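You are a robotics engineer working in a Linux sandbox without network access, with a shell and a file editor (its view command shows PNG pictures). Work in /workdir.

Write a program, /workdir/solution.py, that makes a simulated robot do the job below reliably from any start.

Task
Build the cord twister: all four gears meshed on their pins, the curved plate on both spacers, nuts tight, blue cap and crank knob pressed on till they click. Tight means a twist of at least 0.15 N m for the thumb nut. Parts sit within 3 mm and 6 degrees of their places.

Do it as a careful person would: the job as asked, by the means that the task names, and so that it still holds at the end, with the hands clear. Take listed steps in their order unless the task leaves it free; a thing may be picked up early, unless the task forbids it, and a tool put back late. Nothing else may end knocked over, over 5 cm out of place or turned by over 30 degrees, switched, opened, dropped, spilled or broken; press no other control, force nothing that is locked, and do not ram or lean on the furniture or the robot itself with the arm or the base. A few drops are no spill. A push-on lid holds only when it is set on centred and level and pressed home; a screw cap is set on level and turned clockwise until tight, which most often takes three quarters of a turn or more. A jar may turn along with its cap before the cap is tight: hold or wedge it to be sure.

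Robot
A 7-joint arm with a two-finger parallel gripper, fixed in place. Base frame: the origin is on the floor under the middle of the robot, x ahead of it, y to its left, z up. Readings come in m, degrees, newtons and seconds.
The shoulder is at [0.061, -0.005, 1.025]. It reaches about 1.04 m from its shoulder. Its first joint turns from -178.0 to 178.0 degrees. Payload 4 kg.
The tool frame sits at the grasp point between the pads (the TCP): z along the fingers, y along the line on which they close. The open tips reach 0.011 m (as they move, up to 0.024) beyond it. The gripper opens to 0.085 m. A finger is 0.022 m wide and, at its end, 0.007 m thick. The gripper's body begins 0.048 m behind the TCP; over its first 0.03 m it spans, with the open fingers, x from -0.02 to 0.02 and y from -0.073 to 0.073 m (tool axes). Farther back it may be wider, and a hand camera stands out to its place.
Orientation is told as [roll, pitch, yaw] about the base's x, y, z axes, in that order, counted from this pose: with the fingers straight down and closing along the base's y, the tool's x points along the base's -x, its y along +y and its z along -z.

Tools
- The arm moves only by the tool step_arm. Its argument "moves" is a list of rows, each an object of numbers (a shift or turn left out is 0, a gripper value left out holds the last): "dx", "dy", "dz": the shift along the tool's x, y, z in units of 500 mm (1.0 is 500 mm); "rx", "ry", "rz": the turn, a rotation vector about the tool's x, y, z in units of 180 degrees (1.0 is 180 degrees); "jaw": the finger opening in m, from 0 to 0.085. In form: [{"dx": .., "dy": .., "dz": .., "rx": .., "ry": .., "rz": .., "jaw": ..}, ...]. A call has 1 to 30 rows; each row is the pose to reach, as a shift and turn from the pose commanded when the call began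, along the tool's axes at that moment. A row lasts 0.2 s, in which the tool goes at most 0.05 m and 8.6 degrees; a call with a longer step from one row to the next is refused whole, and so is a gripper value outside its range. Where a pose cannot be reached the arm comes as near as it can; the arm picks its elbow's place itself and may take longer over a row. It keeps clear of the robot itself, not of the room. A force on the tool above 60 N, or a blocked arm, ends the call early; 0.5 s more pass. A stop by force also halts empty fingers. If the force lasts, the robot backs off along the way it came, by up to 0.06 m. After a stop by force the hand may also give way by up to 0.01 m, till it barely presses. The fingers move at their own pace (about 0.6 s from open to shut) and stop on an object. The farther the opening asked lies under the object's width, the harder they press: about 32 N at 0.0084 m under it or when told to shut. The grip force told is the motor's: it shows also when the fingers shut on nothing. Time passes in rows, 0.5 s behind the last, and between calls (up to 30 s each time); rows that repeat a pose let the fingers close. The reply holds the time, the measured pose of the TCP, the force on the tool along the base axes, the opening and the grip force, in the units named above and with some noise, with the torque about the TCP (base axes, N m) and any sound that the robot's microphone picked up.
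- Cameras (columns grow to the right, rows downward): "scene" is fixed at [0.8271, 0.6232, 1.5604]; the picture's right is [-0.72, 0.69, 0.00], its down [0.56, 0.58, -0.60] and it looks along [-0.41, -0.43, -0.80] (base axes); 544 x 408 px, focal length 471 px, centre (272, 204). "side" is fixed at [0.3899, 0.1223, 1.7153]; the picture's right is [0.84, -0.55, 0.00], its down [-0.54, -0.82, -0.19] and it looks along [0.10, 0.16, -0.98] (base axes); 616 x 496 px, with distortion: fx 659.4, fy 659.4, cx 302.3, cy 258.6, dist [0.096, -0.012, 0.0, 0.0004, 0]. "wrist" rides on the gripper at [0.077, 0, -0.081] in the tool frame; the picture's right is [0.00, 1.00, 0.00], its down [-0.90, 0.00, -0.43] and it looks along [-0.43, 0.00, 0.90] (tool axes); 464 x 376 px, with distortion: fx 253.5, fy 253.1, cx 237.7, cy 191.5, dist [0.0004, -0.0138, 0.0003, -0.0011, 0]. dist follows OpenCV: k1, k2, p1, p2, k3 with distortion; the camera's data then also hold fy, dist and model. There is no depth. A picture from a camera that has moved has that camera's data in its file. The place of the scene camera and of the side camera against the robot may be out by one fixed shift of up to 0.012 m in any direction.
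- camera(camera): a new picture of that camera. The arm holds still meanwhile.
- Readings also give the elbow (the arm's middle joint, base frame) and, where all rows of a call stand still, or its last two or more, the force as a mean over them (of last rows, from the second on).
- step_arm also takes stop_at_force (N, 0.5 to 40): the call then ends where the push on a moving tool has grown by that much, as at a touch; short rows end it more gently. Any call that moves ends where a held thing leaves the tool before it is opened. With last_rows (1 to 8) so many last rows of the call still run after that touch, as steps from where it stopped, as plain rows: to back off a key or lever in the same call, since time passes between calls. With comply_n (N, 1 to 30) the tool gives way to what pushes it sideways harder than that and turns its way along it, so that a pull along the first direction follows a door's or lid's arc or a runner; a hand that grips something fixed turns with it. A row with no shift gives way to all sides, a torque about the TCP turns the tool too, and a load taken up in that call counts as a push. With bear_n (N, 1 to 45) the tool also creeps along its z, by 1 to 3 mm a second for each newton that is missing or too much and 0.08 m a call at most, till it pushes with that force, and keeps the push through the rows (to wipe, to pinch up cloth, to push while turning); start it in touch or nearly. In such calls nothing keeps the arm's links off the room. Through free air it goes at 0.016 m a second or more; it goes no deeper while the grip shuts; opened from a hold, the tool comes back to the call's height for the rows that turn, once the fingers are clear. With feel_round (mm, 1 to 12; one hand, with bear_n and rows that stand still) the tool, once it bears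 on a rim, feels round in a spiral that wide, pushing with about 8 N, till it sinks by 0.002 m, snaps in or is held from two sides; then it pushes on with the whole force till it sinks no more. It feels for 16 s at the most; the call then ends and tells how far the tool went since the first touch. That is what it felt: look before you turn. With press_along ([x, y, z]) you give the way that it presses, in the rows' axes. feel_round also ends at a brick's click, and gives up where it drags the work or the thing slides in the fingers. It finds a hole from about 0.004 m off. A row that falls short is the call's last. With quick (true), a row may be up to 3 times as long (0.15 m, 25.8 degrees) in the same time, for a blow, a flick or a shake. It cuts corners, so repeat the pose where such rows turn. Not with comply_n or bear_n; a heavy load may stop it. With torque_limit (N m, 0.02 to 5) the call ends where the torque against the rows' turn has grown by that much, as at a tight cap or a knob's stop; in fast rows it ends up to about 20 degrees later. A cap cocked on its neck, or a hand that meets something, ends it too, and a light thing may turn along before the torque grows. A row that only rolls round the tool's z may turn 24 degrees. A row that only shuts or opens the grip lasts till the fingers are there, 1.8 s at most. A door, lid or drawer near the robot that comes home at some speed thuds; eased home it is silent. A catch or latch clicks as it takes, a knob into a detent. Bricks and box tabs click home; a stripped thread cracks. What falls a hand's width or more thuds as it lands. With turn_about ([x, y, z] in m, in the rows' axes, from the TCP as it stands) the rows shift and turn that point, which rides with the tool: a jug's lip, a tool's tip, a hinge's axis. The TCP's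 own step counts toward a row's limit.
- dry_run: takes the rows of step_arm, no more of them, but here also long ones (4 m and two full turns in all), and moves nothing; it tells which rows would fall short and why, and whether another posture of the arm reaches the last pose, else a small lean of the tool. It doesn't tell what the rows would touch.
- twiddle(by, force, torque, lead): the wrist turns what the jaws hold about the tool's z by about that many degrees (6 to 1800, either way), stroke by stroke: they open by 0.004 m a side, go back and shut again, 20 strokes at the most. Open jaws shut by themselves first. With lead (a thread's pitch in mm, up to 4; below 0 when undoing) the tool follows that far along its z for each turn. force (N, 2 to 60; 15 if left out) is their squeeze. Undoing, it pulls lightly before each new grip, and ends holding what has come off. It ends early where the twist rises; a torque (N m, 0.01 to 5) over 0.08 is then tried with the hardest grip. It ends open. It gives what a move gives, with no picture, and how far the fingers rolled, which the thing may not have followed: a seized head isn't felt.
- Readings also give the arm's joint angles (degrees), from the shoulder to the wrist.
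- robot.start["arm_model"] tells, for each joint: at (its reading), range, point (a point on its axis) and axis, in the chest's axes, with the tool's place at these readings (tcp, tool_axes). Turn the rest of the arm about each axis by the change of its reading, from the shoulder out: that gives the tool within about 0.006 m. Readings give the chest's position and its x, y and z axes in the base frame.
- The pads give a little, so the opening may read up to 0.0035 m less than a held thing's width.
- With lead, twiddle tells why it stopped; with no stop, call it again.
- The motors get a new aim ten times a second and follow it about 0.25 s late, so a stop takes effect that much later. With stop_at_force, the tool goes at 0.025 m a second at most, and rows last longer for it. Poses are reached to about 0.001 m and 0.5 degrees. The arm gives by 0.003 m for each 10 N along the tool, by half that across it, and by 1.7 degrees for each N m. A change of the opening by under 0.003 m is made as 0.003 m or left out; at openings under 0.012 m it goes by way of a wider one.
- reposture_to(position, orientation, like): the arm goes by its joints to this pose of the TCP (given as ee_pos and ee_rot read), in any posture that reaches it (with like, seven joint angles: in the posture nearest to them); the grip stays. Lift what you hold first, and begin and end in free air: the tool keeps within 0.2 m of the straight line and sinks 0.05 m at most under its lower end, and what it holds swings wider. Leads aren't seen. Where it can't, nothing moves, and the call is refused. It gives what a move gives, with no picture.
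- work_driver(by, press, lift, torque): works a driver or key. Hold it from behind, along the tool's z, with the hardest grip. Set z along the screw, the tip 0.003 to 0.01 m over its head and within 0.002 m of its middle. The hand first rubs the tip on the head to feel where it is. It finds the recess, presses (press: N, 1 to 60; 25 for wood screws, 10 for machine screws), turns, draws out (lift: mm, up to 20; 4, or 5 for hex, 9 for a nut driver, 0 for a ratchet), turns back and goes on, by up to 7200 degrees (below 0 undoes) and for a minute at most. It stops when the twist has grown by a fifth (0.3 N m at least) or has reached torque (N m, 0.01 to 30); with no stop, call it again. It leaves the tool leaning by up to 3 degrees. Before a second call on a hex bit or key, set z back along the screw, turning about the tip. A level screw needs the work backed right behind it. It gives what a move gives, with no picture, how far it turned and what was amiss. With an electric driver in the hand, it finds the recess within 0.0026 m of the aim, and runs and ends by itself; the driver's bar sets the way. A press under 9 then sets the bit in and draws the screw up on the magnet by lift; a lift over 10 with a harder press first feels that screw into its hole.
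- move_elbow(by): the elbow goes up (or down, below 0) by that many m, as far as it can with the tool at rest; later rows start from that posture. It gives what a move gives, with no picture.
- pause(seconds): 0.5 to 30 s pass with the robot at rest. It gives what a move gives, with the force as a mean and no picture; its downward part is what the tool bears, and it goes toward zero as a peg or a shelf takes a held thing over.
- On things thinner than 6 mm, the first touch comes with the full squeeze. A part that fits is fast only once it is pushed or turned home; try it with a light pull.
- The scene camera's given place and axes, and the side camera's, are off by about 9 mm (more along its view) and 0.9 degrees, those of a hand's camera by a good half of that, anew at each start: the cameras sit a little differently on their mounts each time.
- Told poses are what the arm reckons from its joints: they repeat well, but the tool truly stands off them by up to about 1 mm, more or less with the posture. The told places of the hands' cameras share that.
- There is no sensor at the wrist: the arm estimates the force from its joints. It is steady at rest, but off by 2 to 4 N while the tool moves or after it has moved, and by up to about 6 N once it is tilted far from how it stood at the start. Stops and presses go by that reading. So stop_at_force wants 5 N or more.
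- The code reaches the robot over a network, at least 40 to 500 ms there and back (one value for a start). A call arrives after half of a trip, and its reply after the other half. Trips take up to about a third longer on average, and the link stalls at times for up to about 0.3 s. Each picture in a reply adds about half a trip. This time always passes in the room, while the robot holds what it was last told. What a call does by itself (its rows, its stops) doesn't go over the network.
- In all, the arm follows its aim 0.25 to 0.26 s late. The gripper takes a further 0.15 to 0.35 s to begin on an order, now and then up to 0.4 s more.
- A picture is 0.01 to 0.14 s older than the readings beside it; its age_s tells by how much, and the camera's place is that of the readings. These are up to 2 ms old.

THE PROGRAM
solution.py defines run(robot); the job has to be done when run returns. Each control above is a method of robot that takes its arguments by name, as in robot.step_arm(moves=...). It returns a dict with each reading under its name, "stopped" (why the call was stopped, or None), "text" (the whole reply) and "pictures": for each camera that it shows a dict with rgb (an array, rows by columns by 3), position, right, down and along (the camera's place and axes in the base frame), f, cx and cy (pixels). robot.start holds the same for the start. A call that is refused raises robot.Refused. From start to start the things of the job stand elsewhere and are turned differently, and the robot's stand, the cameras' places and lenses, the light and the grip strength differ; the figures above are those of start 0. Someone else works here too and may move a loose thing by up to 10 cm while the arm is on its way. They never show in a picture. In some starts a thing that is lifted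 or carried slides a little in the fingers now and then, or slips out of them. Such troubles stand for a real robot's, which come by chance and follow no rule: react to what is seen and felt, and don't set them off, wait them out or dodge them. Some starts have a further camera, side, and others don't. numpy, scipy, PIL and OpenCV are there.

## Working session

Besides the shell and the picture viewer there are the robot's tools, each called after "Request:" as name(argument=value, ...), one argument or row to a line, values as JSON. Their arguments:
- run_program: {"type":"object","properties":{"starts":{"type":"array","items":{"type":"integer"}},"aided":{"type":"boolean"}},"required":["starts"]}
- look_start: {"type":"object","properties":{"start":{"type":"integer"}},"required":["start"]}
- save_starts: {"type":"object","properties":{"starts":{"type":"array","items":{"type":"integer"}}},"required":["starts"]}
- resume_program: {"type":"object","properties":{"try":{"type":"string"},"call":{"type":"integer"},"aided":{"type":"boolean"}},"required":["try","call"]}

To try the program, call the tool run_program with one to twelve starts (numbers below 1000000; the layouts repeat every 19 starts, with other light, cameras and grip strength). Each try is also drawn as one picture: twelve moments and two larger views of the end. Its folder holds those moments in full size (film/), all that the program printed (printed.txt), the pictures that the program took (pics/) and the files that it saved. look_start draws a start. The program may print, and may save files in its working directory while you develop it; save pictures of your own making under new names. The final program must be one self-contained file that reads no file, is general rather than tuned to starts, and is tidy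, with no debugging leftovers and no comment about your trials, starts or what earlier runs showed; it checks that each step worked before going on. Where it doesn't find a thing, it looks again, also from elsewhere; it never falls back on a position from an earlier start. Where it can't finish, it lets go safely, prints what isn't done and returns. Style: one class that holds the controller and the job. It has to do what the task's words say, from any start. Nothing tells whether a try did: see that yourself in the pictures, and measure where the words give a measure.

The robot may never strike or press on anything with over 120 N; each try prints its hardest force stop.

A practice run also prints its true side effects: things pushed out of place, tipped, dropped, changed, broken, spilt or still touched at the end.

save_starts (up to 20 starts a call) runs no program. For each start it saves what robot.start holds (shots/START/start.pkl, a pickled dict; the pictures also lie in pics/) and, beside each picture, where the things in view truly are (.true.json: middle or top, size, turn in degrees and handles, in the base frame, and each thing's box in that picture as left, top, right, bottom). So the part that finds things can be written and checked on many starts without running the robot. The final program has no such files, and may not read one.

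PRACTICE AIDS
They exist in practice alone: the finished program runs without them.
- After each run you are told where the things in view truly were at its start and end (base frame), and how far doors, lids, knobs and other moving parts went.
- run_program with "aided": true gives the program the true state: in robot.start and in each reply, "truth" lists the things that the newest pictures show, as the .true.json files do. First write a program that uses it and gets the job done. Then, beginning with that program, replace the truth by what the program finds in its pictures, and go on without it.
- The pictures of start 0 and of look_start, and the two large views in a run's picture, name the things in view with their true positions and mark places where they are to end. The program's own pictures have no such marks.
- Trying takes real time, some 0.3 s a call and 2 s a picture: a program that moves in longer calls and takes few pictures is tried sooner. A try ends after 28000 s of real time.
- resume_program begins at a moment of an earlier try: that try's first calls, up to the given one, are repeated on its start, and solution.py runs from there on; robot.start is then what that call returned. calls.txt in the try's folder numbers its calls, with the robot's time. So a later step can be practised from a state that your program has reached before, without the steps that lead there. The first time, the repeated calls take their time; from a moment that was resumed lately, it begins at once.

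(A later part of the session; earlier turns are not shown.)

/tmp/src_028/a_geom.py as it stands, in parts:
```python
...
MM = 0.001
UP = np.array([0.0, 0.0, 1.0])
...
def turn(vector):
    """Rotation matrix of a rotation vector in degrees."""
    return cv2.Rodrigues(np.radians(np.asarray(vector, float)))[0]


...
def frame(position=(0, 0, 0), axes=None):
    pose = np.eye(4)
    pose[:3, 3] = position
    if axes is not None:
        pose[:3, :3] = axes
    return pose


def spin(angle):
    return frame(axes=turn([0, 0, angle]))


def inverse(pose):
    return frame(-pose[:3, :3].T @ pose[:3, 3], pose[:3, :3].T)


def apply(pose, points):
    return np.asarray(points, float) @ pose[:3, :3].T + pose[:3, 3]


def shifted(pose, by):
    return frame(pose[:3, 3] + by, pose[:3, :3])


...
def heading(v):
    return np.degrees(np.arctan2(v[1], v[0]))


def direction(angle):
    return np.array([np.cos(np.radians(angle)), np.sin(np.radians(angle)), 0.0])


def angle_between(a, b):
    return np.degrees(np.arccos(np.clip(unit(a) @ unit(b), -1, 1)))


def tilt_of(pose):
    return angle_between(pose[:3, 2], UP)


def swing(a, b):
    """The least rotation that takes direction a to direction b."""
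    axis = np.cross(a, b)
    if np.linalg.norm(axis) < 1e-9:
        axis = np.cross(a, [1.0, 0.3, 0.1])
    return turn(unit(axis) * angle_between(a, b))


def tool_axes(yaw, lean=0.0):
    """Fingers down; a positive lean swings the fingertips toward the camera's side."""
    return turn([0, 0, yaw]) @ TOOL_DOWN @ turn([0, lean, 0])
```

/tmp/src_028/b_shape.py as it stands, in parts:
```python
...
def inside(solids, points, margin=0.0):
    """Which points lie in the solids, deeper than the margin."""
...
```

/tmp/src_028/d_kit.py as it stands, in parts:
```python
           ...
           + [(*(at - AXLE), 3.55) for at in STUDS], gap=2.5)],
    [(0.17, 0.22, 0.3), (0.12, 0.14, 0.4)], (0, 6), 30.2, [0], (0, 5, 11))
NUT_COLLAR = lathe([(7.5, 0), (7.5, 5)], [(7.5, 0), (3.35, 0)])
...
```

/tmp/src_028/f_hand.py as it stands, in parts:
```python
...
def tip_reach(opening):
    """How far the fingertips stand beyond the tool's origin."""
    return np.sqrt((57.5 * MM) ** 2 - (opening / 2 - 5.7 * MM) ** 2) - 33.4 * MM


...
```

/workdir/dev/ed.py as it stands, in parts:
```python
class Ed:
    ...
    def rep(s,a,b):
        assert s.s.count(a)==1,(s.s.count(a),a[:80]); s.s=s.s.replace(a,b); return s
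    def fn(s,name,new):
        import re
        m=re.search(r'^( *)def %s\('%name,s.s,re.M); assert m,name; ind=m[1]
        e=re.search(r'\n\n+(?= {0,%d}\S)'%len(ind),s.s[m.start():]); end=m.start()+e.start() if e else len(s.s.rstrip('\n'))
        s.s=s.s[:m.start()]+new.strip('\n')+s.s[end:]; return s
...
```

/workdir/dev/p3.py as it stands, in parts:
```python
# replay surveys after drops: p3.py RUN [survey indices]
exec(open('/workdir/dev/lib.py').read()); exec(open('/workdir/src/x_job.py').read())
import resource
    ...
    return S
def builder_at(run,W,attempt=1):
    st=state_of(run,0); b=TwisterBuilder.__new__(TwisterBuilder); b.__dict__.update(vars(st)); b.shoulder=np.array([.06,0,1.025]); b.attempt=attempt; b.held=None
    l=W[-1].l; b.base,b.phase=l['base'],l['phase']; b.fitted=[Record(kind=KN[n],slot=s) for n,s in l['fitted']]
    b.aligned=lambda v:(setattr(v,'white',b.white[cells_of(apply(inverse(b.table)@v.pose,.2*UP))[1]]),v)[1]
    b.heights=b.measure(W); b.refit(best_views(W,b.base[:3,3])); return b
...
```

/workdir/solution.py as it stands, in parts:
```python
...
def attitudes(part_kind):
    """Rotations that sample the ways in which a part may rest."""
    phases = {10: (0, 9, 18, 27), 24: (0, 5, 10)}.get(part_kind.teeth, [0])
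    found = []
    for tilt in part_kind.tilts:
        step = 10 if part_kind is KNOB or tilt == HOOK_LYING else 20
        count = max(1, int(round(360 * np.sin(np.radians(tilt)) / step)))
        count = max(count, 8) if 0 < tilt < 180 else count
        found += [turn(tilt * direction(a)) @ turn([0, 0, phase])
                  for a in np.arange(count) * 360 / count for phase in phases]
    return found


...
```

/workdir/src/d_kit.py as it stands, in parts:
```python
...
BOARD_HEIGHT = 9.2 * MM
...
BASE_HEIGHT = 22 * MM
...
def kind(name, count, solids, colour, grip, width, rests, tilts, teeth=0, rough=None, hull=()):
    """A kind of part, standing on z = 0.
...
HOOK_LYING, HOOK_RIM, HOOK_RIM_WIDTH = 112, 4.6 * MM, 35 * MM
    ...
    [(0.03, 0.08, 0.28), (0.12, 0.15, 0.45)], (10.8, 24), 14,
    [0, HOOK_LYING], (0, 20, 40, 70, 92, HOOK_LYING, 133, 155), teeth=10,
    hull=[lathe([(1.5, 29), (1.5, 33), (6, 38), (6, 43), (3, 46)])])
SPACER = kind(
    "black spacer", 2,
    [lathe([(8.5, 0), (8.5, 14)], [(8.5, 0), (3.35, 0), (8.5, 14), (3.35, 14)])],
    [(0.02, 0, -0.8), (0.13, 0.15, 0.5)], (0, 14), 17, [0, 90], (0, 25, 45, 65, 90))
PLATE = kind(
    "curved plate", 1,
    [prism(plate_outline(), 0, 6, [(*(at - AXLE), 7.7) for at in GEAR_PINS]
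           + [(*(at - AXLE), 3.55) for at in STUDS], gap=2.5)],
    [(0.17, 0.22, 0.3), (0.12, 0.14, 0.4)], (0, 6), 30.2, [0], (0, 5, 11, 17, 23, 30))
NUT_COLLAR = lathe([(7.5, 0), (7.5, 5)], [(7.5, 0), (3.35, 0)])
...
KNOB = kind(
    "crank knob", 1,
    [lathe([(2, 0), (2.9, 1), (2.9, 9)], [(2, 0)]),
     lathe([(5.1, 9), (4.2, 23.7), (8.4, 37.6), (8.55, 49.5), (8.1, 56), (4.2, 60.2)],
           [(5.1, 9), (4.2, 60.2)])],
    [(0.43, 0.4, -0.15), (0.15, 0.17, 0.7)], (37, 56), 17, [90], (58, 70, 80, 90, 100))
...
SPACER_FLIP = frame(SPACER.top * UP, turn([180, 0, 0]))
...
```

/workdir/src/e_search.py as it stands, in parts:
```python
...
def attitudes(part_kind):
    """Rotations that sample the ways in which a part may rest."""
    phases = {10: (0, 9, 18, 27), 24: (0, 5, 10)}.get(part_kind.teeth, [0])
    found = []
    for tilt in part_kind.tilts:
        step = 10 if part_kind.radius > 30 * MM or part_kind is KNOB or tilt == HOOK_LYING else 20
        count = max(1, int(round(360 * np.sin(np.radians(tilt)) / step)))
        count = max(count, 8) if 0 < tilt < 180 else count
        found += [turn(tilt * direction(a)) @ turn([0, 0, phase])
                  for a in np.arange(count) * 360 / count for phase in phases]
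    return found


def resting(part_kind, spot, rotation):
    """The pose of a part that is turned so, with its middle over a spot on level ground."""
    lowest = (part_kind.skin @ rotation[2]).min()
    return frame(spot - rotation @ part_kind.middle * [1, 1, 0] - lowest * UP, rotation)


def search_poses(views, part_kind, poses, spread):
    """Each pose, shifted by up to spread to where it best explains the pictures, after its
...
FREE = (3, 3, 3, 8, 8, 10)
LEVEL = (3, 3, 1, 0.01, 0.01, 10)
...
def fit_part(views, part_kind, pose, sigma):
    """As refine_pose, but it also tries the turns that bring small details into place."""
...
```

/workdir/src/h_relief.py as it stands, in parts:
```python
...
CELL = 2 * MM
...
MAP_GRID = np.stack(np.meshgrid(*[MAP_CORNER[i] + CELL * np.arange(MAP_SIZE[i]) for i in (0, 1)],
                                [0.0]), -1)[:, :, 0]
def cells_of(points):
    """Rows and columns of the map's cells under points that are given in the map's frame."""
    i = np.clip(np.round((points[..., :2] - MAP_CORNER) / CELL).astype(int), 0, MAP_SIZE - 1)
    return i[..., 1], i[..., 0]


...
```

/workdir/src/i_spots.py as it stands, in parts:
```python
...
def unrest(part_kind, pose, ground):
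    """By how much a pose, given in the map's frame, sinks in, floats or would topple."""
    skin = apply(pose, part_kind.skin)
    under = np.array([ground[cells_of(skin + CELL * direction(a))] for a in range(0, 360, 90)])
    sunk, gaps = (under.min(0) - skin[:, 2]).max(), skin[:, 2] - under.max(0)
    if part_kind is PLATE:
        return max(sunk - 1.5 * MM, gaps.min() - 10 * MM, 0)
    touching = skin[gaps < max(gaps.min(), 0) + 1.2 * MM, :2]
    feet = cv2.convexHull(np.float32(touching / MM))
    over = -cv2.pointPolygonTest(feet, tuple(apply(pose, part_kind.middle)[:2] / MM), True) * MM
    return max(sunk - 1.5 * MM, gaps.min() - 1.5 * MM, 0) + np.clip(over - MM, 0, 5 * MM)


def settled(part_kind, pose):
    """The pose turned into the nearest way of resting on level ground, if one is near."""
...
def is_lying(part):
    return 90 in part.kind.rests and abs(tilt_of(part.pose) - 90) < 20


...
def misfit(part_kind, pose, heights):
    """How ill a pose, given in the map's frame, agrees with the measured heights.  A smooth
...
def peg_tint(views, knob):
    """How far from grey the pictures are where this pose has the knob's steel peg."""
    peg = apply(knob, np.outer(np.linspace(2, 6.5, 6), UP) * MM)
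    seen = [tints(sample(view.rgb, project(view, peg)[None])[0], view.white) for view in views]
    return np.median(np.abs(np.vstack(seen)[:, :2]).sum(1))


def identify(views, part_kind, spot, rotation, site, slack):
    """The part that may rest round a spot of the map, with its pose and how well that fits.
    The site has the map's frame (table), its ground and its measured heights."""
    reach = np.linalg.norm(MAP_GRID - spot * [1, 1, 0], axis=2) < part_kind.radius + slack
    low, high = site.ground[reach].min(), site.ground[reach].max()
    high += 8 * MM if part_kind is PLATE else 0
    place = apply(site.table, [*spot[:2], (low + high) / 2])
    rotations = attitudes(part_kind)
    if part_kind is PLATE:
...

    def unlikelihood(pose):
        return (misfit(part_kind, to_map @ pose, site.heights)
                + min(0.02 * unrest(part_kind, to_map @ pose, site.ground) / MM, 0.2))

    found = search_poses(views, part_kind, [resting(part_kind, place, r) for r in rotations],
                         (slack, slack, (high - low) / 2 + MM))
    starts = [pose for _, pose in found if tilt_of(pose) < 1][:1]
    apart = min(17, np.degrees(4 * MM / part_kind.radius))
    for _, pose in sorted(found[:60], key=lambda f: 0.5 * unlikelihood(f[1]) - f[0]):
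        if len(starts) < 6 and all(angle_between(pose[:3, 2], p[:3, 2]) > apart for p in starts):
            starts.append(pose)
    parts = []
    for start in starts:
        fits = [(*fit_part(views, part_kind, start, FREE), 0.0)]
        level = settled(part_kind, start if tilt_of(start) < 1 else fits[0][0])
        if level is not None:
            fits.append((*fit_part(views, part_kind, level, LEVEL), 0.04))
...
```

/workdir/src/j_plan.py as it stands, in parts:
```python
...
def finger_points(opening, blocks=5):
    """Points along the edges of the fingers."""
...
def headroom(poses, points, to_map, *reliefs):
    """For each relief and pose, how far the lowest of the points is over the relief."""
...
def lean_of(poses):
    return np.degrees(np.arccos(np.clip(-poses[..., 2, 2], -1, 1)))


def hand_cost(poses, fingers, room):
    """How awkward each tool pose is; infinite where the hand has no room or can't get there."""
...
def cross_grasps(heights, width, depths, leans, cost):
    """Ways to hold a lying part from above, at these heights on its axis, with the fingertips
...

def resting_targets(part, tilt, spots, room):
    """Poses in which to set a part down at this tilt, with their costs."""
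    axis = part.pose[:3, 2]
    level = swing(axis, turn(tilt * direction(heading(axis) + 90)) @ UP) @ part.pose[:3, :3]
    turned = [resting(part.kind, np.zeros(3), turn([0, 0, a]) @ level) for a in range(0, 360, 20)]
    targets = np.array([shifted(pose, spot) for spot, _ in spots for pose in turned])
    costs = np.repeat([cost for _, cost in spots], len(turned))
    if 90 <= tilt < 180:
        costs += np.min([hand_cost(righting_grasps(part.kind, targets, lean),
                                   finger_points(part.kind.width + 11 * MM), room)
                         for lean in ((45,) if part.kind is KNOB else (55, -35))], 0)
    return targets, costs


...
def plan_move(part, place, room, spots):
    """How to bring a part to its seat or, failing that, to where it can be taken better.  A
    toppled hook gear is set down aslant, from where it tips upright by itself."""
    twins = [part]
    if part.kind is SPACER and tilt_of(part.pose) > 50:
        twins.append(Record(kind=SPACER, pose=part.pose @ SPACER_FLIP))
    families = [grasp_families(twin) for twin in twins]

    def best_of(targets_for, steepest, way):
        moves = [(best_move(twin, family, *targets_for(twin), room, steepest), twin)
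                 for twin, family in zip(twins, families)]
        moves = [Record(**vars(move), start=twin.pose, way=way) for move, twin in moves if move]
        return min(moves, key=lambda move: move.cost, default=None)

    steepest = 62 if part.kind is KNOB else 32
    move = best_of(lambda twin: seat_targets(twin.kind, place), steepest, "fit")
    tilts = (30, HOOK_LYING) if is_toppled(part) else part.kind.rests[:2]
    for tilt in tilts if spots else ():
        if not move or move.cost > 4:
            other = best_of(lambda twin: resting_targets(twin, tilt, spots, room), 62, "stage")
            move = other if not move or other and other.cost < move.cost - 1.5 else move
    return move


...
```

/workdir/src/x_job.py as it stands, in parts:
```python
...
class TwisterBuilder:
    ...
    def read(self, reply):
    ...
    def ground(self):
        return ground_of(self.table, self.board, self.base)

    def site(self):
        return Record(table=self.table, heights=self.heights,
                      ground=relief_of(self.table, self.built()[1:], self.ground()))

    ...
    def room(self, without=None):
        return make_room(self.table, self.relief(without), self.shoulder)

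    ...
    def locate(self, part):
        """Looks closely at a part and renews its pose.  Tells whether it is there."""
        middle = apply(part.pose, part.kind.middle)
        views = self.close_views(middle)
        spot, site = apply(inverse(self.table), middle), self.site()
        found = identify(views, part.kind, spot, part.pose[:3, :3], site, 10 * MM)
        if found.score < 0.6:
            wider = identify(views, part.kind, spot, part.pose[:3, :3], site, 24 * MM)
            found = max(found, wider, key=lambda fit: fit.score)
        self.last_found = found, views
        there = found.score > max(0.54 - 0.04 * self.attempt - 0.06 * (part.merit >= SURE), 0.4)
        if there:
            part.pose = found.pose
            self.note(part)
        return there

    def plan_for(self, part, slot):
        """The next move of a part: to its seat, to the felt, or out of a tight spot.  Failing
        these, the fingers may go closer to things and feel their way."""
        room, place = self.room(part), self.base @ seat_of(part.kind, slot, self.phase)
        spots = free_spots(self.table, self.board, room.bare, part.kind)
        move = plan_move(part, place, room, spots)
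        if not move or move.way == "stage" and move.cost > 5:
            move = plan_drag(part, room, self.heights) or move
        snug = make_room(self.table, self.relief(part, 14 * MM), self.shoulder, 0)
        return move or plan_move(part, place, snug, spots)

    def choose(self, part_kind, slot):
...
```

```bash
cd /workdir; export OMP_NUM_THREADS=1; cat > /tmp/e.py <<'E'
exec(open('/workdir/dev/ed.py').read())
with Ed('src/d_kit.py') as e:
    e.rep("30.2, [0], (0, 5, 11, 17, 23, 30))","30.2, [0], (0, 5, 11))")
with Ed('src/e_search.py') as e:
    e.rep("step = 10 if part_kind.radius > 30 * MM or part_kind is KNOB or tilt == HOOK_LYING else 20","step = 10 if part_kind is KNOB or tilt == HOOK_LYING else 20")
with Ed('src/i_spots.py') as e:
    e.rep('''def identify(views''','''def leaning_plates(spot, yaw, site):
    """Poses of the plate, round a spot of the map, that lie on the plane of the heights there."""
    across = (PLATE.skin[::20] @ turn([0, 0, yaw]).T * [1, 1, 0]) @ site.table[:3, :3]
    heights = site.heights[cells_of(spot + across)]
    terms, near = across + UP, np.isfinite(heights)
    for reach in (20, 10, 5, 3, 3):
        plane = np.linalg.lstsq(terms[near], heights[near], rcond=None)[0]
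        near = np.abs(terms @ plane - heights) < reach * MM
    lean = swing(UP, site.table[:3, :3] @ np.r_[-plane[:2], 1])
    place = apply(site.table, [*spot[:2], plane[2] - PLATE.top])
    return [frame(place, lean) @ spin(yaw + a) for a in range(-8, 9, 2)]


def identify(views''')
    e.rep('''    apart = min(17, np.degrees(4 * MM / part_kind.radius))
''','''    if part_kind is PLATE:
        leaning = leaning_plates(spot, heading(rotation[:, 0]), site)
        starts.append(search_poses(views, PLATE, leaning, (slack, slack, 2 * MM))[0][1])
    apart = min(17, np.degrees(4 * MM / part_kind.radius))
''')
with Ed('src/j_plan.py') as e:
    e.rep('''def resting_targets(part, tilt, spots, room):
    """Poses in which to set a part down at this tilt, with their costs."""
    axis = part.pose[:3, 2]
    level = swing(axis, turn(tilt * direction(heading(axis) + 90)) @ UP) @ part.pose[:3, :3]
''','''def resting_targets(part, tilt, spots, room, roll=0):
    """Poses in which to set a part down at this tilt, rolled about its axis, with their costs."""
    axis = part.pose[:3, 2]
    level = swing(axis, turn(tilt * direction(heading(axis) + 90)) @ UP) @ part.pose[:3, :3]
    level = level @ turn([0, 0, roll])
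''')
    e.rep('''    for tilt in tilts if spots else ():
        if not move or move.cost > 4:
            other = best_of(lambda twin: resting_targets(twin, tilt, spots, room), 62, "stage")
''','''    rolls = range(0, 360, 30) if tilt_of(part.pose) > 150 else [0]
    for tilt, roll in product(tilts, rolls) if spots else ():
        if not move or move.cost > 4:
            other = best_of(lambda twin: resting_targets(twin, tilt, spots, room, roll), 62,
                            "stage")
''')
    e.fn('plan_drag','''
def slides_of(part, room, heights, drop):
    """Straight paths along which a part stays on the table, meets nothing, and is never more
    than drop over the ground; and for each, how far the part ends from other things."""
    paths = np.array([[shifted(part.pose, way * MM * direction(a))
                       for way in np.linspace(0, length, 6)]
                      for length in (15, 25, 40, 60) for a in range(0, 360, 15)])
    gaps, = headroom(paths[:, 1:].reshape(-1, 4, 4), part.kind.skin[::3], room.to_map, room.bare)
    ends = cells_of(room.to_map @ paths[:, -1] @ np.r_[part.kind.middle, 1])
    seen = cv2.blur(np.float32(heights > -5 * MM), (21, 21))[ends]
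    good = ((gaps > -2.5 * MM) & (gaps < drop)).reshape(-1, 5).all(1) & (seen > 0.8)
    clear = cv2.distanceTransform(np.uint8(room.bare < BOARD_HEIGHT + MM), cv2.DIST_L2, 3) * CELL
    return paths[good], clear[ends][good]


def path_costs(paths, grasps, opening, room):
    """For each path of a part and each grasp, how awkward the tool's worst pose on it is."""
    tools = (paths[:, :, None] @ grasps).reshape(-1, 4, 4)
    costs = hand_cost(tools, finger_points(opening), room) + 2 * np.abs(tools[:, 2, 1])
    return costs.reshape(*paths.shape[:2], len(grasps)).max(1)


def best_drag(part, paths, grasps, opening, room, end_costs):
    lengths = np.linalg.norm(paths[:, -1, :3, 3] - part.pose[:3, 3], axis=1)
    costs = path_costs(paths, grasps, opening, room) + (end_costs + lengths / (100 * MM))[:, None]
    if not np.isfinite(costs).any():
        return None
    path, way = np.unravel_index(costs.argmin(), costs.shape)
    return Record(cost=costs[path, way], grasp=grasps[way], start=part.pose,
                  target=paths[path, -1], width=opening, gap=0, way="drag")


def plan_drag(part, room, heights):
    """How to slide a lying part, under the half-open fingertips, to where it can be taken."""
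    if not is_lying(part):
        return None
    width, level = part.kind.width, heading(part.pose[2, :2])

    def astride(opening, depth):
        ways, _ = cross_grasps([np.interp(0.3, (0, 1), part.kind.grip)], opening, [depth], [90], 0)
        ways = np.concatenate([spin(level + a) @ ways for a in range(0, 360, 5)])
        return ways[lean_of(part.pose @ ways) < 35]

    paths, _ = slides_of(part, room, heights, 4.5 * MM)
    taking = path_costs(paths[:, -1:], astride(width, 3), width + 11 * MM, room).min(1)
    return best_drag(part, paths, astride(0.8 * width, -0.3 * width / MM), 0.8 * width, room,
                     2 * taking)


def plan_nudge(part, room, heights):
    """How to draw any part into the open, with the shut fingertips pressing on its top."""
    points = apply(part.pose, part.kind.skin[inside(part.kind.solids, part.kind.skin)])
    top = points[points[:, 2] > points[:, 2].max() - MM]
    top = top[np.linalg.norm(top - top.mean(0), axis=1).argmin()]
    tools = np.array([frame(top, tool_axes(yaw, lean)) @ frame(-(tip_reach(0) + MM) * UP)
                      for yaw in range(0, 360, 30) for lean in (0, 15)])
    paths, clear = slides_of(part, room, heights, BOARD_HEIGHT + BASE_HEIGHT)
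    return best_drag(part, paths, inverse(part.pose) @ tools, 0, room,
                     np.maximum(3 - clear / (20 * MM), 0))
''')
with Ed('src/x_job.py') as e:
    e.rep('''        these, the fingers may go closer to things and feel their way."""''','''        these, the fingers may go closer to things and feel their way, or at last nudge it."""''')
    e.rep('''        return move or plan_move(part, place, snug, spots)
''','''        move = move or plan_move(part, place, snug, spots)
        return move or (plan_nudge(part, room, self.heights) if self.attempt > 1 else None)
''')
E
python3 /tmp/e.py; sed -i 's/^def builder_at(run,W,attempt=1)/def builder_at(run,W,attempt=2)/' dev/p3.py;  (python3 dev/p3.py 028_start334:-1:-2:-3 028_start336:-1 > /tmp/o1 2>&1 &  python3 dev/p3.py  028_start335:-1:-2:-3 028_start325:-1:-2:-3 > /tmp/o2 2>&1; wait); cat /tmp/o1 /tmp/o2
```

```text
028_start334 -1 16s |  plate@69,41 t20 rank0 d1 spot#0 m0.46 d26 s0.82 t21 => fit c2.7 t0 14>10 rss 1273
028_start334 -2 16s |  plate@69,41 t20 rank0 d1 spot#0 m0.45 d26 s0.74 t21 => fit c2.7 t0 14>10 rss 1276
028_start334 -3 15s |  plate@69,41 t20 rank0 d1 spot#0 m0.40 d26 s0.76 t21 => fit c2.7 t0 15>10 rss 1276
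028_start336 -1 14s | mb nut@177,21 t180 rank0 d1 spot#0 m0.79 d1 s0.85 t180 => stage c4.7 t90 30>60 rss 1411
028_start335 -1 17s |  plate@111,25 t15 rank0 d1 spot#0 m0.63 d25 s0.79 t15 => fit c1.7 t0 15>0 rss 1214
028_start335 -2 18s |  plate@111,25 t15 rank0 d1 spot#0 m0.64 d25 s0.78 t15 => fit c1.7 t0 15>0 rss 1215
028_start335 -3 16s |  plate@111,25 t15 rank0 d0 spot#0 m0.61 d25 s0.79 t15 => fit c2.6 t0 5>10 rss 1215
028_start325 -1 32s | k gear@-25,120 t122 rank0 d1 spot#0 m0.65 d14 s0.79 t121 => drag c0.8 t121 15>15 rss 1355
028_start325 -2 30s | k gear@-25,120 t122 rank0 d1 spot#0 m0.57 d16 s0.87 t122 => drag c1.2 t122 14>14 rss 1355
028_start325 -3 30s | k gear@-25,120 t122 rank0 d2 spot#0 m0.55 d16 s0.74 t123 => drag c1.2 t123 14>14 rss 1355
```

```bash
cd /workdir; export OMP_NUM_THREADS=1; grep -n "STOCK\|TESTDROP\|LOCATE\|STEP\|PLAN" runs/028_start325/log.txt | cut -c1-170 | tail -52; grep -n "STOCK\|TESTDROP\|LOCATE\|STEP\|PLAN" runs/028_start333/log.txt | cut -c1-170 | head -36
```

```text
21:c38 t54 STOCK acer:75/85@339,627 acer:73/86@381,658  nut:73/83@755,190 late:63/89@664,276 gear:66/81@271,563  cap:69/76@420,537 gear:69/72@602,452 gear:65/72@674,363  
22:c38 t54 ==== STEP big red gear 0 real 232
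27:c45 t91 LOCATE p20 big red gear 0.84 merit 1.48 err [-0.5 -0.4  0.7] tilt 0/0 yaw 0.3
28:c45 t91 PLAN 0.60 0/-56 > 0/117 gap 11.00 fit t0 w22
62:c74 t146 ==== STEP white hook gear 0 real 334
69:c83 t162 LOCATE p29 white hook gear 0.78 merit 1.42 err [-0.8 -0.2  0.3] tilt 23/23 yaw 0.6
70:c83 t162 PLAN 1.61 6/4 > 30/-73 gap 11.00 fit t0 w14
79:c91 t179 TESTDROP white hook gear 5 11
97:c119 t207 STOCK acer:79/86@339,628 acer:75/87@381,658  nut:70/84@754,190 late:65/87@663,276  cap:69/78@420,537 gear:60/85@579,455 gear:66/73@674,363  nut:63/72@650,152
109:c134 t257 LOCATE p49 white hook gear 0.81 merit 1.46 err [-0.5 -0.2 -0.2] tilt 125/125 yaw -13.7
110:c134 t257 PLAN 1.81 9/-14 > 22/65 gap 6.00 stage t112 w35
129:c155 t297 LOCATE p54 white hook gear 0.35 merit 2.00 err [-4.1 -0.   1.9] tilt 112/122 yaw -6.8
147:c183 t332 STOCK late:69/89@663,276 acer:73/84@380,658 acer:72/84@339,628  cap:75/80@420,537  nut:71/78@650,152  nut:71/74@754,190 gear:66/77@674,363 gear:66/62@330,41
159:c198 t384 LOCATE p73 white hook gear 0.85 merit 1.45 err [-0.4  0.4  1.3] tilt 0/0 yaw 0.2
160:c198 t384 PLAN 1.27 -10/-109 > -9/9 gap 11.00 fit t0 w14
191:c225 t434 ==== STEP white hook gear 1 real 982
198:c234 t450 LOCATE p82 white hook gear 0.72 merit 1.29 err [-1.   0.4  0.7] tilt 0/0 yaw -0.5
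199:c234 t450 PLAN 1.12 0/-28 > 0/-1 gap 11.00 fit t0 w14
209:c243 t467 TESTDROP white hook gear 3 5
227:c271 t497 STOCK acer:80/87@339,627 acer:77/87@381,658 late:67/90@663,276  cap:71/81@420,537  nut:71/81@754,190 gear:57/87@564,450  nut:62/80@650,152 knob:50/76@545,52
239:c286 t549 LOCATE p102 white hook gear 0.45 merit 1.46 err [-1.   0.1  3.2] tilt 112/122 yaw 9.6
257:c314 t586 STOCK  cap:77/86@420,537 acer:77/86@339,628 acer:76/84@380,658 late:67/90@663,276 gear:66/78@564,451  nut:64/76@650,152  nut:66/74@754,190 gear:64/63@322,49
270:c330 t639 LOCATE p121 white hook gear 0.44 merit 1.45 err [-0.9  0.1  3.7] tilt 112/122 yaw 9.1
288:c358 t676 STOCK acer:70/85@381,659 acer:70/84@339,628  nut:66/85@754,190 late:57/91@663,276  cap:72/75@420,537 gear:58/86@564,451  nut:54/77@650,152 knob:47/75@546,52
300:c373 t729 LOCATE p140 white hook gear 0.43 merit 1.45 err [-0.9  0.2  3.3] tilt 112/122 yaw 9.7
306:c381 t746 LOCATE p143 white hook gear 0.36 merit 1.15 err [-2.9  2.2  1.4] tilt 112/122 yaw -10.8
324:c409 t782 STOCK acer:80/87@339,628 acer:76/87@381,659  nut:71/81@754,190 late:59/88@663,276 gear:58/86@564,450  cap:64/76@420,537  nut:66/71@650,152 knob:48/73@546,52
336:c424 t835 LOCATE p162 white hook gear 0.44 merit 1.45 err [-0.9  0.2  3.3] tilt 112/122 yaw 9.4
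342:c432 t853 LOCATE p165 white hook gear 0.58 merit 1.02 err [-1.4  0.3 -0.2] tilt 119/122 yaw -6.2
343:c432 t853 PLAN 3.84 -29/64 > 59/66 gap 11.00 stage t29 w35
378:c460 t917 LOCATE p170 white hook gear 0.68 merit 2.00 err [-0.4 -0.2  0.8] tilt 0/0 yaw 0.2
379:c460 t917 PLAN 1.12 0/90 > 0/-78 gap 11.00 fit t0 w14
410:c487 t962 ==== STEP white hook gear 2 real 2086
417:c496 t975 LOCATE p179 white hook gear 0.45 merit 2.00 err [-0.9 -0.   2.5] tilt 115/122 yaw 6.2
435:c524 t1020 STOCK acer:81/87@339,628 acer:78/88@381,659 late:67/87@663,276  nut:70/81@754,190 gear:57/86@564,450  cap:67/74@420,537  nut:63/78@650,152 knob:50/76@546,5
448:c540 t1072 LOCATE p198 white hook gear 0.45 merit 1.44 err [-0.8 -0.1  3.6] tilt 112/122 yaw 9.0
465:c567 t1115 STOCK acer:80/88@339,628 acer:81/86@381,659 late:68/88@663,276  cap:71/82@420,537  nut:69/80@650,152 gear:65/83@563,450  nut:73/73@754,190 knob:54/62@545,5
477:c582 t1167 LOCATE p217 white hook gear 0.44 merit 1.49 err [-1.   0.   3.6] tilt 112/122 yaw 9.4
494:c609 t1212 STOCK acer:76/89@381,659 acer:79/86@339,627 late:63/90@663,276  nut:68/84@754,190  cap:69/76@420,537 gear:55/85@564,450  nut:62/76@650,152 knob:48/77@546,5
507:c625 t1265 LOCATE p236 white hook gear 0.42 merit 1.42 err [-0.9 -0.1  3.4] tilt 112/122 yaw 9.6
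525:c653 t1311 STOCK acer:77/87@339,628 acer:74/86@381,659 late:67/89@663,276  nut:68/84@754,190  cap:68/82@420,537 gear:56/86@563,450  nut:64/71@650,152 knob:47/79@545,5
537:c668 t1364 LOCATE p255 white hook gear 0.43 merit 1.43 err [-1.   0.1  4.2] tilt 112/122 yaw 8.9
555:c696 t1408 STOCK  cap:75/86@420,537 acer:75/86@339,628 acer:73/86@381,659 late:69/88@663,276  nut:70/79@650,152  nut:72/72@754,190 gear:64/65@564,450 knob:54/61@546,5
567:c711 t1463 LOCATE p274 white hook gear 0.45 merit 1.30 err [-0.7  0.2  3. ] tilt 112/122 yaw 9.3
584:c738 t1505 STOCK acer:77/84@339,628 acer:72/87@381,659 late:59/91@663,276  nut:61/85@754,190  cap:67/73@420,537  nut:58/77@650,152 gear:51/73@563,450 knob:42/77@545,5
596:c753 t1558 LOCATE p293 white hook gear 0.36 merit 1.25 err [-24.2 -20.1  17.6] tilt 64/122 yaw 1.3
613:c780 t1600 STOCK acer:74/87@339,628 acer:71/87@381,659  nut:68/83@754,190  cap:70/80@420,537 late:58/88@663,276  nut:63/79@650,152 knob:48/74@546,522 gear:53/52@562,4
625:c795 t1652 LOCATE p312 white hook gear 0.46 merit 1.06 err [-0.8  0.   1.7] tilt 116/122 yaw 5.1
642:c822 t1692 STOCK acer:77/88@339,628 acer:75/83@381,658  cap:72/85@420,537 late:65/90@663,276  nut:68/79@650,152 gear:62/77@564,450  nut:62/74@754,190 knob:51/59@545,5
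654:c837 t1744 LOCATE p331 white hook gear 0.44 merit 1.40 err [-0.9 -0.1  3.3] tilt 112/122 yaw 9.1
21:c38 t61 STOCK acer:71/87@402,387  nut:71/80@637,258 late:68/82@705,241  nut:72/75@771,141  cap:64/69@404,447 gear:65/64@514,522 gear:52/75@378,599 acer:44/79@502,274 g
22:c38 t61 ==== STEP big red gear 0 real 241
26:c44 t99 LOCATE p20 big red gear 0.81 merit 1.28 err [-0.1  0.   0.2] tilt 0/0 yaw 0.1
27:c44 t99 PLAN 0.56 0/101 > 0/-54 gap 11.00 fit t0 w22
58:c71 t151 ==== STEP white hook gear 0 real 323
65:c80 t167 LOCATE p29 white hook gear 0.76 merit 1.30 err [-0.2  0.3  0.7] tilt 0/0 yaw -0.4
66:c80 t167 PLAN 1.12 0/-58 > 0/69 gap 11.00 fit t0 w14
76:c89 t187 TESTDROP white hook gear 13 14
94:c117 t225 STOCK acer:69/87@402,388 late:65/80@705,241  nut:67/78@771,142  nut:67/78@637,258 gear:57/85@626,292 gear:67/69@450,289 acer:54/81@502,275  cap:62/70@404,447
106:c132 t277 LOCATE p49 white hook gear 0.81 merit 1.43 err [ 0.1  0.2 -0.4] tilt 148/149 yaw 7.6
107:c132 t277 PLAN 2.59 15/77 > -26/-66 gap 6.00 stage t112 w35
126:c153 t318 LOCATE p54 white hook gear 0.56 merit 2.00 err [-0.3 -0.1 -1.2] tilt 112/114 yaw 4.0
127:c153 t318 PLAN 2.53 -22/122 > 60/-77 gap 11.00 stage t29 w14
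149:c177 t370 LOCATE p59 white hook gear 0.73 merit 2.00 err [ 0.1 -0.   0.2] tilt 0/0 yaw 0.1
150:c177 t370 PLAN 1.12 0/-30 > 0/114 gap 11.00 fit t0 w14
180:c203 t414 ==== STEP white hook gear 1 real 766
187:c212 t427 LOCATE p68 white hook gear 0.69 merit 1.37 err [-0.3  0.1  0.2] tilt 23/23 yaw -3.6
188:c212 t427 PLAN 1.30 12/10 > -9/-42 gap 11.00 fit t0 w14
222:c241 t487 ==== STEP white hook gear 2 real 883
229:c250 t505 LOCATE p77 white hook gear 0.72 merit 1.30 err [-0.1  0.6  0.4] tilt 23/23 yaw -2.7
230:c250 t505 PLAN 1.60 7/15 > 29/58 gap 11.00 fit t0 w14
239:c258 t523 TESTDROP white hook gear 3 8
257:c286 t557 STOCK acer:74/89@402,388  nut:70/79@637,258 late:66/81@705,241  nut:69/77@771,142 acer:53/87@502,274  cap:66/69@404,447 knob:52/75@558,226 gear:53/72@700,36
269:c301 t611 LOCATE p97 white hook gear 0.69 merit 1.26 err [-0.3  0.  -0. ] tilt 112/112 yaw -3.1
286:c328 t646 STOCK acer:74/88@402,388 late:68/85@705,241 acer:60/92@502,275  nut:71/77@637,258  cap:73/75@404,447 knob:59/79@558,226  nut:63/71@771,141 gear:56/73@700,36
298:c343 t700 LOCATE p116 white hook gear 0.71 merit 1.30 err [-0.4  0.  -0.2] tilt 112/112 yaw -3.5
315:c370 t734 STOCK acer:73/90@402,387 late:60/89@705,241  nut:64/80@637,258  nut:63/75@771,142  cap:65/70@404,447 acer:50/83@502,275 gear:55/70@700,363 knob:45/73@558,22
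327:c385 t789 LOCATE p135 white hook gear 0.69 merit 1.26 err [-0.4 -0.   0.2] tilt 112/112 yaw -3.5
344:c412 t824 STOCK acer:76/90@402,387  cap:68/76@404,447 late:61/83@705,241  nut:61/80@637,258 acer:53/85@502,275  nut:60/76@771,142 gear:57/67@700,362 knob:44/71@558,22
356:c427 t879 LOCATE p154 white hook gear 0.68 merit 1.24 err [-0.4 -0.1 -0.3] tilt 112/112 yaw -3.4
373:c454 t912 STOCK acer:75/88@402,388 late:67/85@705,241 acer:63/89@502,275  cap:74/74@404,447  nut:67/77@637,258 knob:60/77@558,226 gear:61/72@701,363  nut:57/69@770,14
385:c469 t967 LOCATE p173 white hook gear 0.70 merit 1.34 err [-0.5 -0.  -0. ] tilt 112/112 yaw -3.3
386:c469 t967 PLAN 4.58 -22/101 > 59/-79 gap 11.00 stage t29 w35
407:c492 t1011 LOCATE p178 white hook gear 0.74 merit 2.00 err [-0.3 -0.5  0.3] tilt 0/0 yaw 0.1
408:c492 t1011 PLAN 1.12 0/-41 > 0/36 gap 11.00 fit t0 w14
442:c521 t1069 ==== STEP black spacer 0 real 2068
```

```bash
cd /workdir; export OMP_NUM_THREADS=1; cat dev/g2.py; sed -n '/^def identify/,/^def overlap/p' src/i_spots.py
```

```text
# regression of identify on recorded close views:  g2.py KIND run...
exec(open('/workdir/dev/lib.py').read())
K=[k for k in KINDS if k.name.endswith(sys.argv[1]) or sys.argv[1] in k.name][0]
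for run in sys.argv[2:]:
    V=views_of(run); out=[]
    for i,v in enumerate(V):
        f=v.l.get('found')
        if not f or f[0]!=K.name or v.l['tag']!='close_views': continue
        T=[t for w in V[i-2:i+1] for t in w.l['truth'] or [] if t['name']==K.name]
        if K is HOOK_GEAR: T=[t for t in T if not(abs(t['centre'][2]-.805)<.0025 and t['tilt']<3)]
        if not T: continue
        c=apply(f[1],[0,0,K.top/2]); t=min(T,key=lambda t:np.linalg.norm(c-t['centre']))
        if np.linalg.norm(c-t['centre'])>.055: continue
        k=len(v.l['fitted']); 
        try: st=state_of(run,k)
        except Exception: continue
        W=V[i-2:i+1]; layers=[stereo_map(a,b,st.table) for a,b in zip(W,W[1:])]
        H=merged_heights(layers+[st.heights]); base=v.l['base']
        built=[Record(kind=KN[n],pose=base@seat_of(KN[n],s,v.l['phase'])) for n,s in v.l['fitted']]
        site=Record(table=st.table,heights=H,ground=relief_of(st.table,built,ground_of(st.table,st.board,base)))
        spot=apply(inverse(st.table),apply(f[1],K.middle)); t0=time.time()
        p=identify(W,K,spot,f[1][:3,:3],site,10*MM)
        e=(apply(p.pose,[0,0,K.top/2])-t['centre'])*1e3
        bad=abs(tilt_of(p.pose)-t['tilt'])>7 or np.linalg.norm(e)>5
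        out.append('%sp%d %.2f t%.0f/%d e%.1f'%('!!' if bad else '',i,p.score,tilt_of(p.pose),t['tilt'],np.linalg.norm(e)))
    print(run,' | '.join(out),flush=True)
def identify(views, part_kind, spot, rotation, site, slack):
    """The part that may rest round a spot of the map, with its pose and how well that fits.
    The site has the map's frame (table), its ground and its measured heights."""
    reach = np.linalg.norm(MAP_GRID - spot * [1, 1, 0], axis=2) < part_kind.radius + slack
    low, high = site.ground[reach].min(), site.ground[reach].max()
    high += 8 * MM if part_kind is PLATE else 0
    place = apply(site.table, [*spot[:2], (low + high) / 2])
    rotations = attitudes(part_kind)
    if part_kind is PLATE:
        rotations = [r @ turn([0, 0, heading(rotation[:, 0]) + a])
                     for r in rotations for a in (-3, 0, 3)]
    to_map = inverse(site.table)

    def unlikelihood(pose):
        return (misfit(part_kind, to_map @ pose, site.heights)
                + min(0.02 * unrest(part_kind, to_map @ pose, site.ground) / MM, 0.2))

    found = search_poses(views, part_kind, [resting(part_kind, place, r) for r in rotations],
                         (slack, slack, (high - low) / 2 + MM))
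    starts = [pose for _, pose in found if tilt_of(pose) < 1][:1]
    if part_kind is PLATE:
        leaning = leaning_plates(spot, heading(rotation[:, 0]), site)
        starts.append(search_poses(views, PLATE, leaning, (slack, slack, 2 * MM))[0][1])
    apart = min(17, np.degrees(4 * MM / part_kind.radius))
    for _, pose in sorted(found[:60], key=lambda f: 0.5 * unlikelihood(f[1]) - f[0]):
        if len(starts) < 6 and all(angle_between(pose[:3, 2], p[:3, 2]) > apart for p in starts):
            starts.append(pose)
    parts = []
    for start in starts:
        fits = [(*fit_part(views, part_kind, start, FREE), 0.0)]
        level = settled(part_kind, start if tilt_of(start) < 1 else fits[0][0])
        if level is not None:
            fits.append((*fit_part(views, part_kind, level, LEVEL), 0.04))
        for pose, score, credit in fits:
            score += credit - unlikelihood(pose)
            if part_kind is KNOB:
                score -= np.clip(0.7 * (peg_tint(views, pose) - 0.25), 0, 0.3)
            if part_kind is SPACER and tilt_of(pose) > 100:
                pose = pose @ SPACER_FLIP
            parts.append(Record(kind=part_kind, pose=pose, score=score))
    return max(parts, key=lambda part: part.score)


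def overlap(a, b):
```

```bash
cd /workdir; export OMP_NUM_THREADS=1; cat > /tmp/e.py <<'E'
exec(open('/workdir/dev/ed.py').read())
with Ed('src/d_kit.py') as e:
    e.rep("(0, 20, 40, 70, 92, HOOK_LYING, 133, 155)","(0, 20, 40, 70, 92, HOOK_LYING, 123, 137, 155)")
with Ed('src/i_spots.py') as e:
    e.fn('identify','''
def unlikelihood(part_kind, pose, site):
    """What to take off a pose's score for not agreeing with the heights or not resting."""
    on_map = inverse(site.table) @ pose
    return (misfit(part_kind, on_map, site.heights)
            + min(0.02 * unrest(part_kind, on_map, site.ground) / MM, 0.2))


def starting_poses(views, part_kind, spot, rotation, site, slack):
    """A few unlike poses round a spot of the map that are worth fitting: the best upright one,
    the best others, and one that is turned as expected."""
    reach = np.linalg.norm(MAP_GRID - spot * [1, 1, 0], axis=2) < part_kind.radius + slack
    low, high = site.ground[reach].min(), site.ground[reach].max()
    high += 8 * MM if part_kind is PLATE else 0
    place = apply(site.table, [*spot[:2], (low + high) / 2])
    rotations, spread = attitudes(part_kind), (slack, slack, (high - low) / 2 + MM)
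    if part_kind is PLATE:
        yaw = heading(rotation[:, 0])
        rotations = [r @ turn([0, 0, yaw + a]) for r in rotations for a in (-3, 0, 3)]
        expected = search_poses(views, PLATE, leaning_plates(spot, yaw, site),
                                (slack, slack, 2 * MM))
    else:
        expected = search_poses(views, part_kind, [resting(part_kind, place, rotation)], spread)
    found = search_poses(views, part_kind, [resting(part_kind, place, r) for r in rotations], spread)
    starts = [pose for _, pose in found if tilt_of(pose) < 1][:1]
    apart = min(17, np.degrees(4 * MM / part_kind.radius))
    for _, pose in sorted(found[:60], key=lambda f: unlikelihood(part_kind, f[1], site) / 2 - f[0]):
        if len(starts) < 6 and all(angle_between(pose[:3, 2], p[:3, 2]) > apart for p in starts):
            starts.append(pose)
    return starts + [pose for _, pose in expected[:1] if tilt_of(pose) > 1]


def fitted_from(views, part_kind, start, site):
    """The part fitted to the pictures from a pose, freely or as it would rest on level ground."""
    fits = [(*fit_part(views, part_kind, start, FREE), 0.0)]
    level = settled(part_kind, start if tilt_of(start) < 1 else fits[0][0])
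    if level is not None:
        fits.append((*fit_part(views, part_kind, level, LEVEL), 0.04))
    parts = []
    for pose, score, credit in fits:
        score += credit - unlikelihood(part_kind, pose, site)
        if part_kind is KNOB:
            score -= np.clip(0.7 * (peg_tint(views, pose) - 0.25), 0, 0.3)
        if part_kind is SPACER and tilt_of(pose) > 100:
            pose = pose @ SPACER_FLIP
        parts.append(Record(kind=part_kind, pose=pose, score=score))
    return max(parts, key=lambda part: part.score)


def identify(views, part_kind, spot, rotation, site, slack):
    """The part that may rest round a spot of the map, with its pose and how well that fits.
    The site has the map's frame (table), its ground and its measured heights."""
    best = max((fitted_from(views, part_kind, start, site)
                for start in starting_poses(views, part_kind, spot, rotation, site, slack)),
               key=lambda part: part.score)
    again = fitted_from(views, part_kind, best.pose, site)
    return again if again.score > best.score + 0.03 else best
''')
E
python3 /tmp/e.py; sed -i 's/^    V=views_of(run); out=\[\]/    V=W=None; V=views_of(run); out=[]/' dev/g2.py; (python3 dev/g2.py hook 028_start325 028_start326 028_start327  > /tmp/o1 2>&1 & python3 dev/g2.py hook 028_start333 028_start334 028_start335 028_start336 026_start318 > /tmp/o2 2>&1; wait); cat /tmp/o1 /tmp/o2
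```

```text
028_start325 p30 0.78 t23/23 e0.9 | p50 0.87 t125/125 e0.6 | p55 0.67 t121/122 e1.1 | p74 0.85 t0/0 e1.3 | p83 0.72 t0/0 e1.3 | p103 0.51 t118/122 e0.7 | p122 0.81 t122/122 e0.9 | p141 0.51 t118/122 e0.6 | p144 0.68 t121/122 e1.1 | p163 0.53 t119/122 e0.6 | p166 0.69 t121/122 e1.1 | p171 0.68 t0/0 e0.9 | p180 0.84 t122/122 e1.0 | !!p199 0.45 t112/122 e3.5 | p218 0.82 t122/122 e0.9 | p237 0.51 t118/122 e0.3 | !!p256 0.44 t112/122 e4.1 | !!p275 0.45 t112/122 e2.8 | !!p294 0.56 t58/122 e37.2 | p313 0.81 t122/122 e0.7 | p332 0.84 t122/122 e0.7
028_start326 p46 0.83 t0/0 e1.1 | !!p63 -0.09 t89/122 e35.1 | p66 0.78 t122/122 e0.6 | p69 0.80 t0/0 e0.8 | !!p75 0.58 t0/122 e53.5 | p78 0.82 t122/122 e0.9 | p97 0.83 t122/122 e0.5 | p100 0.78 t0/0 e1.2 | p109 0.85 t122/122 e0.8 | p129 0.57 t121/122 e0.6 | p148 0.79 t122/122 e0.8 | p153 0.77 t0/0 e1.1
028_start327 p30 0.76 t0/0 e1.5 | p39 0.76 t0/0 e1.5 | p59 0.73 t115/114 e0.5 | p64 0.50 t112/114 e0.5 | p84 0.72 t0/0 e1.4 | p93 0.65 t19/19 e1.0
028_start333 p30 0.76 t0/0 e0.8 | p50 0.81 t148/149 e0.5 | p55 0.56 t112/114 e1.1 | p60 0.73 t0/0 e0.2 | p69 0.69 t23/23 e0.4 | p78 0.72 t23/23 e0.8 | p98 0.69 t112/112 e0.4 | p117 0.69 t112/112 e0.5 | p136 0.69 t112/112 e0.5 | p155 0.65 t112/112 e0.6 | p174 0.68 t112/112 e0.5 | p179 0.74 t0/0 e0.6
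028_start334 p30 0.90 t0/0 e1.9 | p50 0.93 t147/148 e1.6 | p55 0.74 t112/114 e1.5 | p60 0.86 t0/0 e1.9 | p69 0.87 t0/0 e2.0 | p89 0.86 t0/0 e1.1 | p98 0.89 t0/0 e1.5
028_start335 p47 0.75 t0/0 e2.0 | p56 0.72 t0/0 e1.5 | p65 0.73 t0/0 e1.4 | p85 0.58 t112/114 e1.8 | p90 0.70 t0/0 e1.4
028_start336 p47 0.87 t0/0 e0.7 | p56 0.88 t0/0 e0.5 | p76 0.83 t0/0 e0.5 | p85 0.89 t0/0 e0.7 | p105 0.62 t30/30 e0.5
026_start318 p30 0.77 t0/0 e2.8 | !!p50 0.07 t93/24 e3.8 | p69 0.71 t0/0 e3.3 | p78 0.78 t0/0 e3.0 | p87 0.90 t148/149 e3.3 | p121 0.88 t148/149 e3.1 | p140 0.92 t148/149 e3.5 | p160 0.91 t148/149 e3.3 | p180 0.88 t148/149 e3.3 | p219 0.89 t148/149 e3.4 | p242 0.85 t148/149 e3.4 | p262 0.87 t148/149 e3.1
```

```bash
cd /workdir; export OMP_NUM_THREADS=1; cat > /tmp/e.py <<'E'
exec(open('/workdir/dev/ed.py').read())
with Ed('src/i_spots.py') as e:
    e.fn('identify','''
def identify(views, part_kind, spot, rotation, site, slack):
    """The part that may rest round a spot of the map, with its pose and how well that fits.
    The site has the map's frame (table), its ground and its measured heights."""
    return max((fitted_from(views, part_kind, start, site)
                for start in starting_poses(views, part_kind, spot, rotation, site, slack)),
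               key=lambda part: part.score)


def polished(views, part, site):
    """A poor fit tried anew from poses that are turned a little, for teeth easily mislead."""
    middle = frame(part.kind.middle)
    for axis in np.r_[np.eye(3), -np.eye(3), np.eye(3), -np.eye(3)]:
        if part.score < 0.65:
            start = part.pose @ middle @ frame(axes=turn(9 * axis)) @ inverse(middle)
            other = fitted_from(views, part.kind, start, site)
            part = other if other.score > part.score + 0.03 else part
    return part
''')
with Ed('src/x_job.py') as e:
    e.rep('''        found = identify(views, part.kind, spot, part.pose[:3, :3], site, 10 * MM)
        if found.score < 0.6:
''','''        found = identify(views, part.kind, spot, part.pose[:3, :3], site, 10 * MM)
        found = polished(views, found, site)
        if found.score < 0.6:
''')
E
python3 /tmp/e.py; sed -i 's/p=identify(W,K,spot,f\[1\]\[:3,:3\],site,10\*MM)/p=polished(W,identify(W,K,spot,f[1][:3,:3],site,10*MM),site)/' dev/g2.py; (python3 dev/g2.py hook 028_start325   > /tmp/o1 2>&1 & python3 dev/g2.py hook 028_start326 028_start327 028_start333  > /tmp/o2 2>&1; wait); cat /tmp/o1 /tmp/o2; grep -n "LOCATE\|SEEN\|slip\|left" runs/026_start318/log.txt | sed -n 1,12p | cut -c1-150
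```

```text
028_start325 p30 0.78 t23/23 e0.9 | p50 0.87 t125/125 e0.6 | p55 0.67 t121/122 e1.1 | p74 0.85 t0/0 e1.3 | p83 0.72 t0/0 e1.3 | p103 0.83 t122/122 e0.7 | p122 0.81 t122/122 e0.9 | p141 0.83 t122/122 e0.8 | p144 0.68 t121/122 e1.1 | p163 0.82 t122/122 e0.7 | p166 0.69 t121/122 e1.1 | p171 0.68 t0/0 e0.9 | p180 0.79 t122/122 e1.0 | p199 0.84 t122/122 e1.0 | p218 0.82 t122/122 e0.9 | p237 0.82 t122/122 e0.7 | p256 0.84 t122/122 e1.0 | p275 0.83 t122/122 e0.6 | !!p294 0.56 t58/122 e37.2 | p313 0.77 t121/122 e0.8 | p332 0.84 t122/122 e0.7
028_start326 p46 0.83 t0/0 e1.1 | !!p63 -0.09 t89/122 e35.1 | p66 0.78 t122/122 e0.6 | p69 0.80 t0/0 e0.8 | !!p75 0.58 t0/122 e53.5 | p78 0.82 t122/122 e0.9 | p97 0.83 t122/122 e0.5 | p100 0.78 t0/0 e1.2 | p109 0.85 t122/122 e0.8 | p129 0.79 t122/122 e0.9 | p148 0.79 t122/122 e0.8 | p153 0.77 t0/0 e1.1
028_start327 p30 0.76 t0/0 e1.5 | p39 0.76 t0/0 e1.5 | p59 0.73 t115/114 e0.5 | p64 0.50 t112/114 e0.5 | p84 0.72 t0/0 e1.4 | p93 0.65 t19/19 e1.0
028_start333 p30 0.76 t0/0 e0.8 | p50 0.81 t148/149 e0.5 | p55 0.56 t112/114 e1.1 | p60 0.73 t0/0 e0.2 | p69 0.69 t23/23 e0.4 | p78 0.72 t23/23 e0.8 | p98 0.69 t112/112 e0.4 | p117 0.69 t112/112 e0.5 | p136 0.69 t112/112 e0.5 | p155 0.65 t112/112 e0.6 | p174 0.68 t112/112 e0.5 | p179 0.74 t0/0 e0.6
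26:c44 t89 LOCATE p20 big red gear 0.76 merit 1.29 err [-1.3 -1.3  1.4] tilt 0/0 yaw 0.1
58:c71 t136 SEEN p27 big red gear 0.67 [0.1 0.2 0.8] err [-3.7 -0.4  0.7] tilt 0/0 yaw -0.1
66:c80 t152 LOCATE p29 white hook gear 0.77 merit 1.47 err [-2.3 -0.7  1.5] tilt 0/0 yaw -0.3
99:c123 t236 SEEN p47 white hook gear 0.07 [0.2 0.8 8.5] err [-37.8  44.9  35.7] tilt 0/149 yaw -10.9
106:c132 t252 LOCATE p49 white hook gear 0.05 merit 1.26 err [-86.9  33.4   8.3] tilt 0/0 yaw 3.8
128:c165 t318 SEEN p66 white hook gear 0.06 [0.1 0.3 2.7] err [-37.2  44.7  29.7] tilt 1/149 yaw -12.4
135:c174 t332 LOCATE p68 white hook gear 0.71 merit 1.41 err [-2.6 -1.1  1.8] tilt 0/0 yaw 0.6
170:c204 t384 SEEN p75 white hook gear 0.77 [-0.4  0.6  1.4] err [-3.5  0.5  1.8] tilt 1/0 yaw 0.4
178:c213 t398 LOCATE p77 white hook gear 0.78 merit 1.16 err [-2.5  0.   1.8] tilt 0/0 yaw 0.5
209:c240 t438 SEEN p84 white hook gear 0.70 [ 0.6 -0.1  0.8] err [-3.4 -0.5  0.7] tilt 1/0 yaw -0.1
217:c249 t449 LOCATE p86 white hook gear 0.51 merit 0.87 err [ 21.2 -29.8   6. ] tilt 31/0 yaw 11.5
221:c255 t461 LOCATE p89 white hook gear 0.18 merit 0.79 err [-183.3  153.1  -23.2] tilt 0/0 yaw 8.4
```

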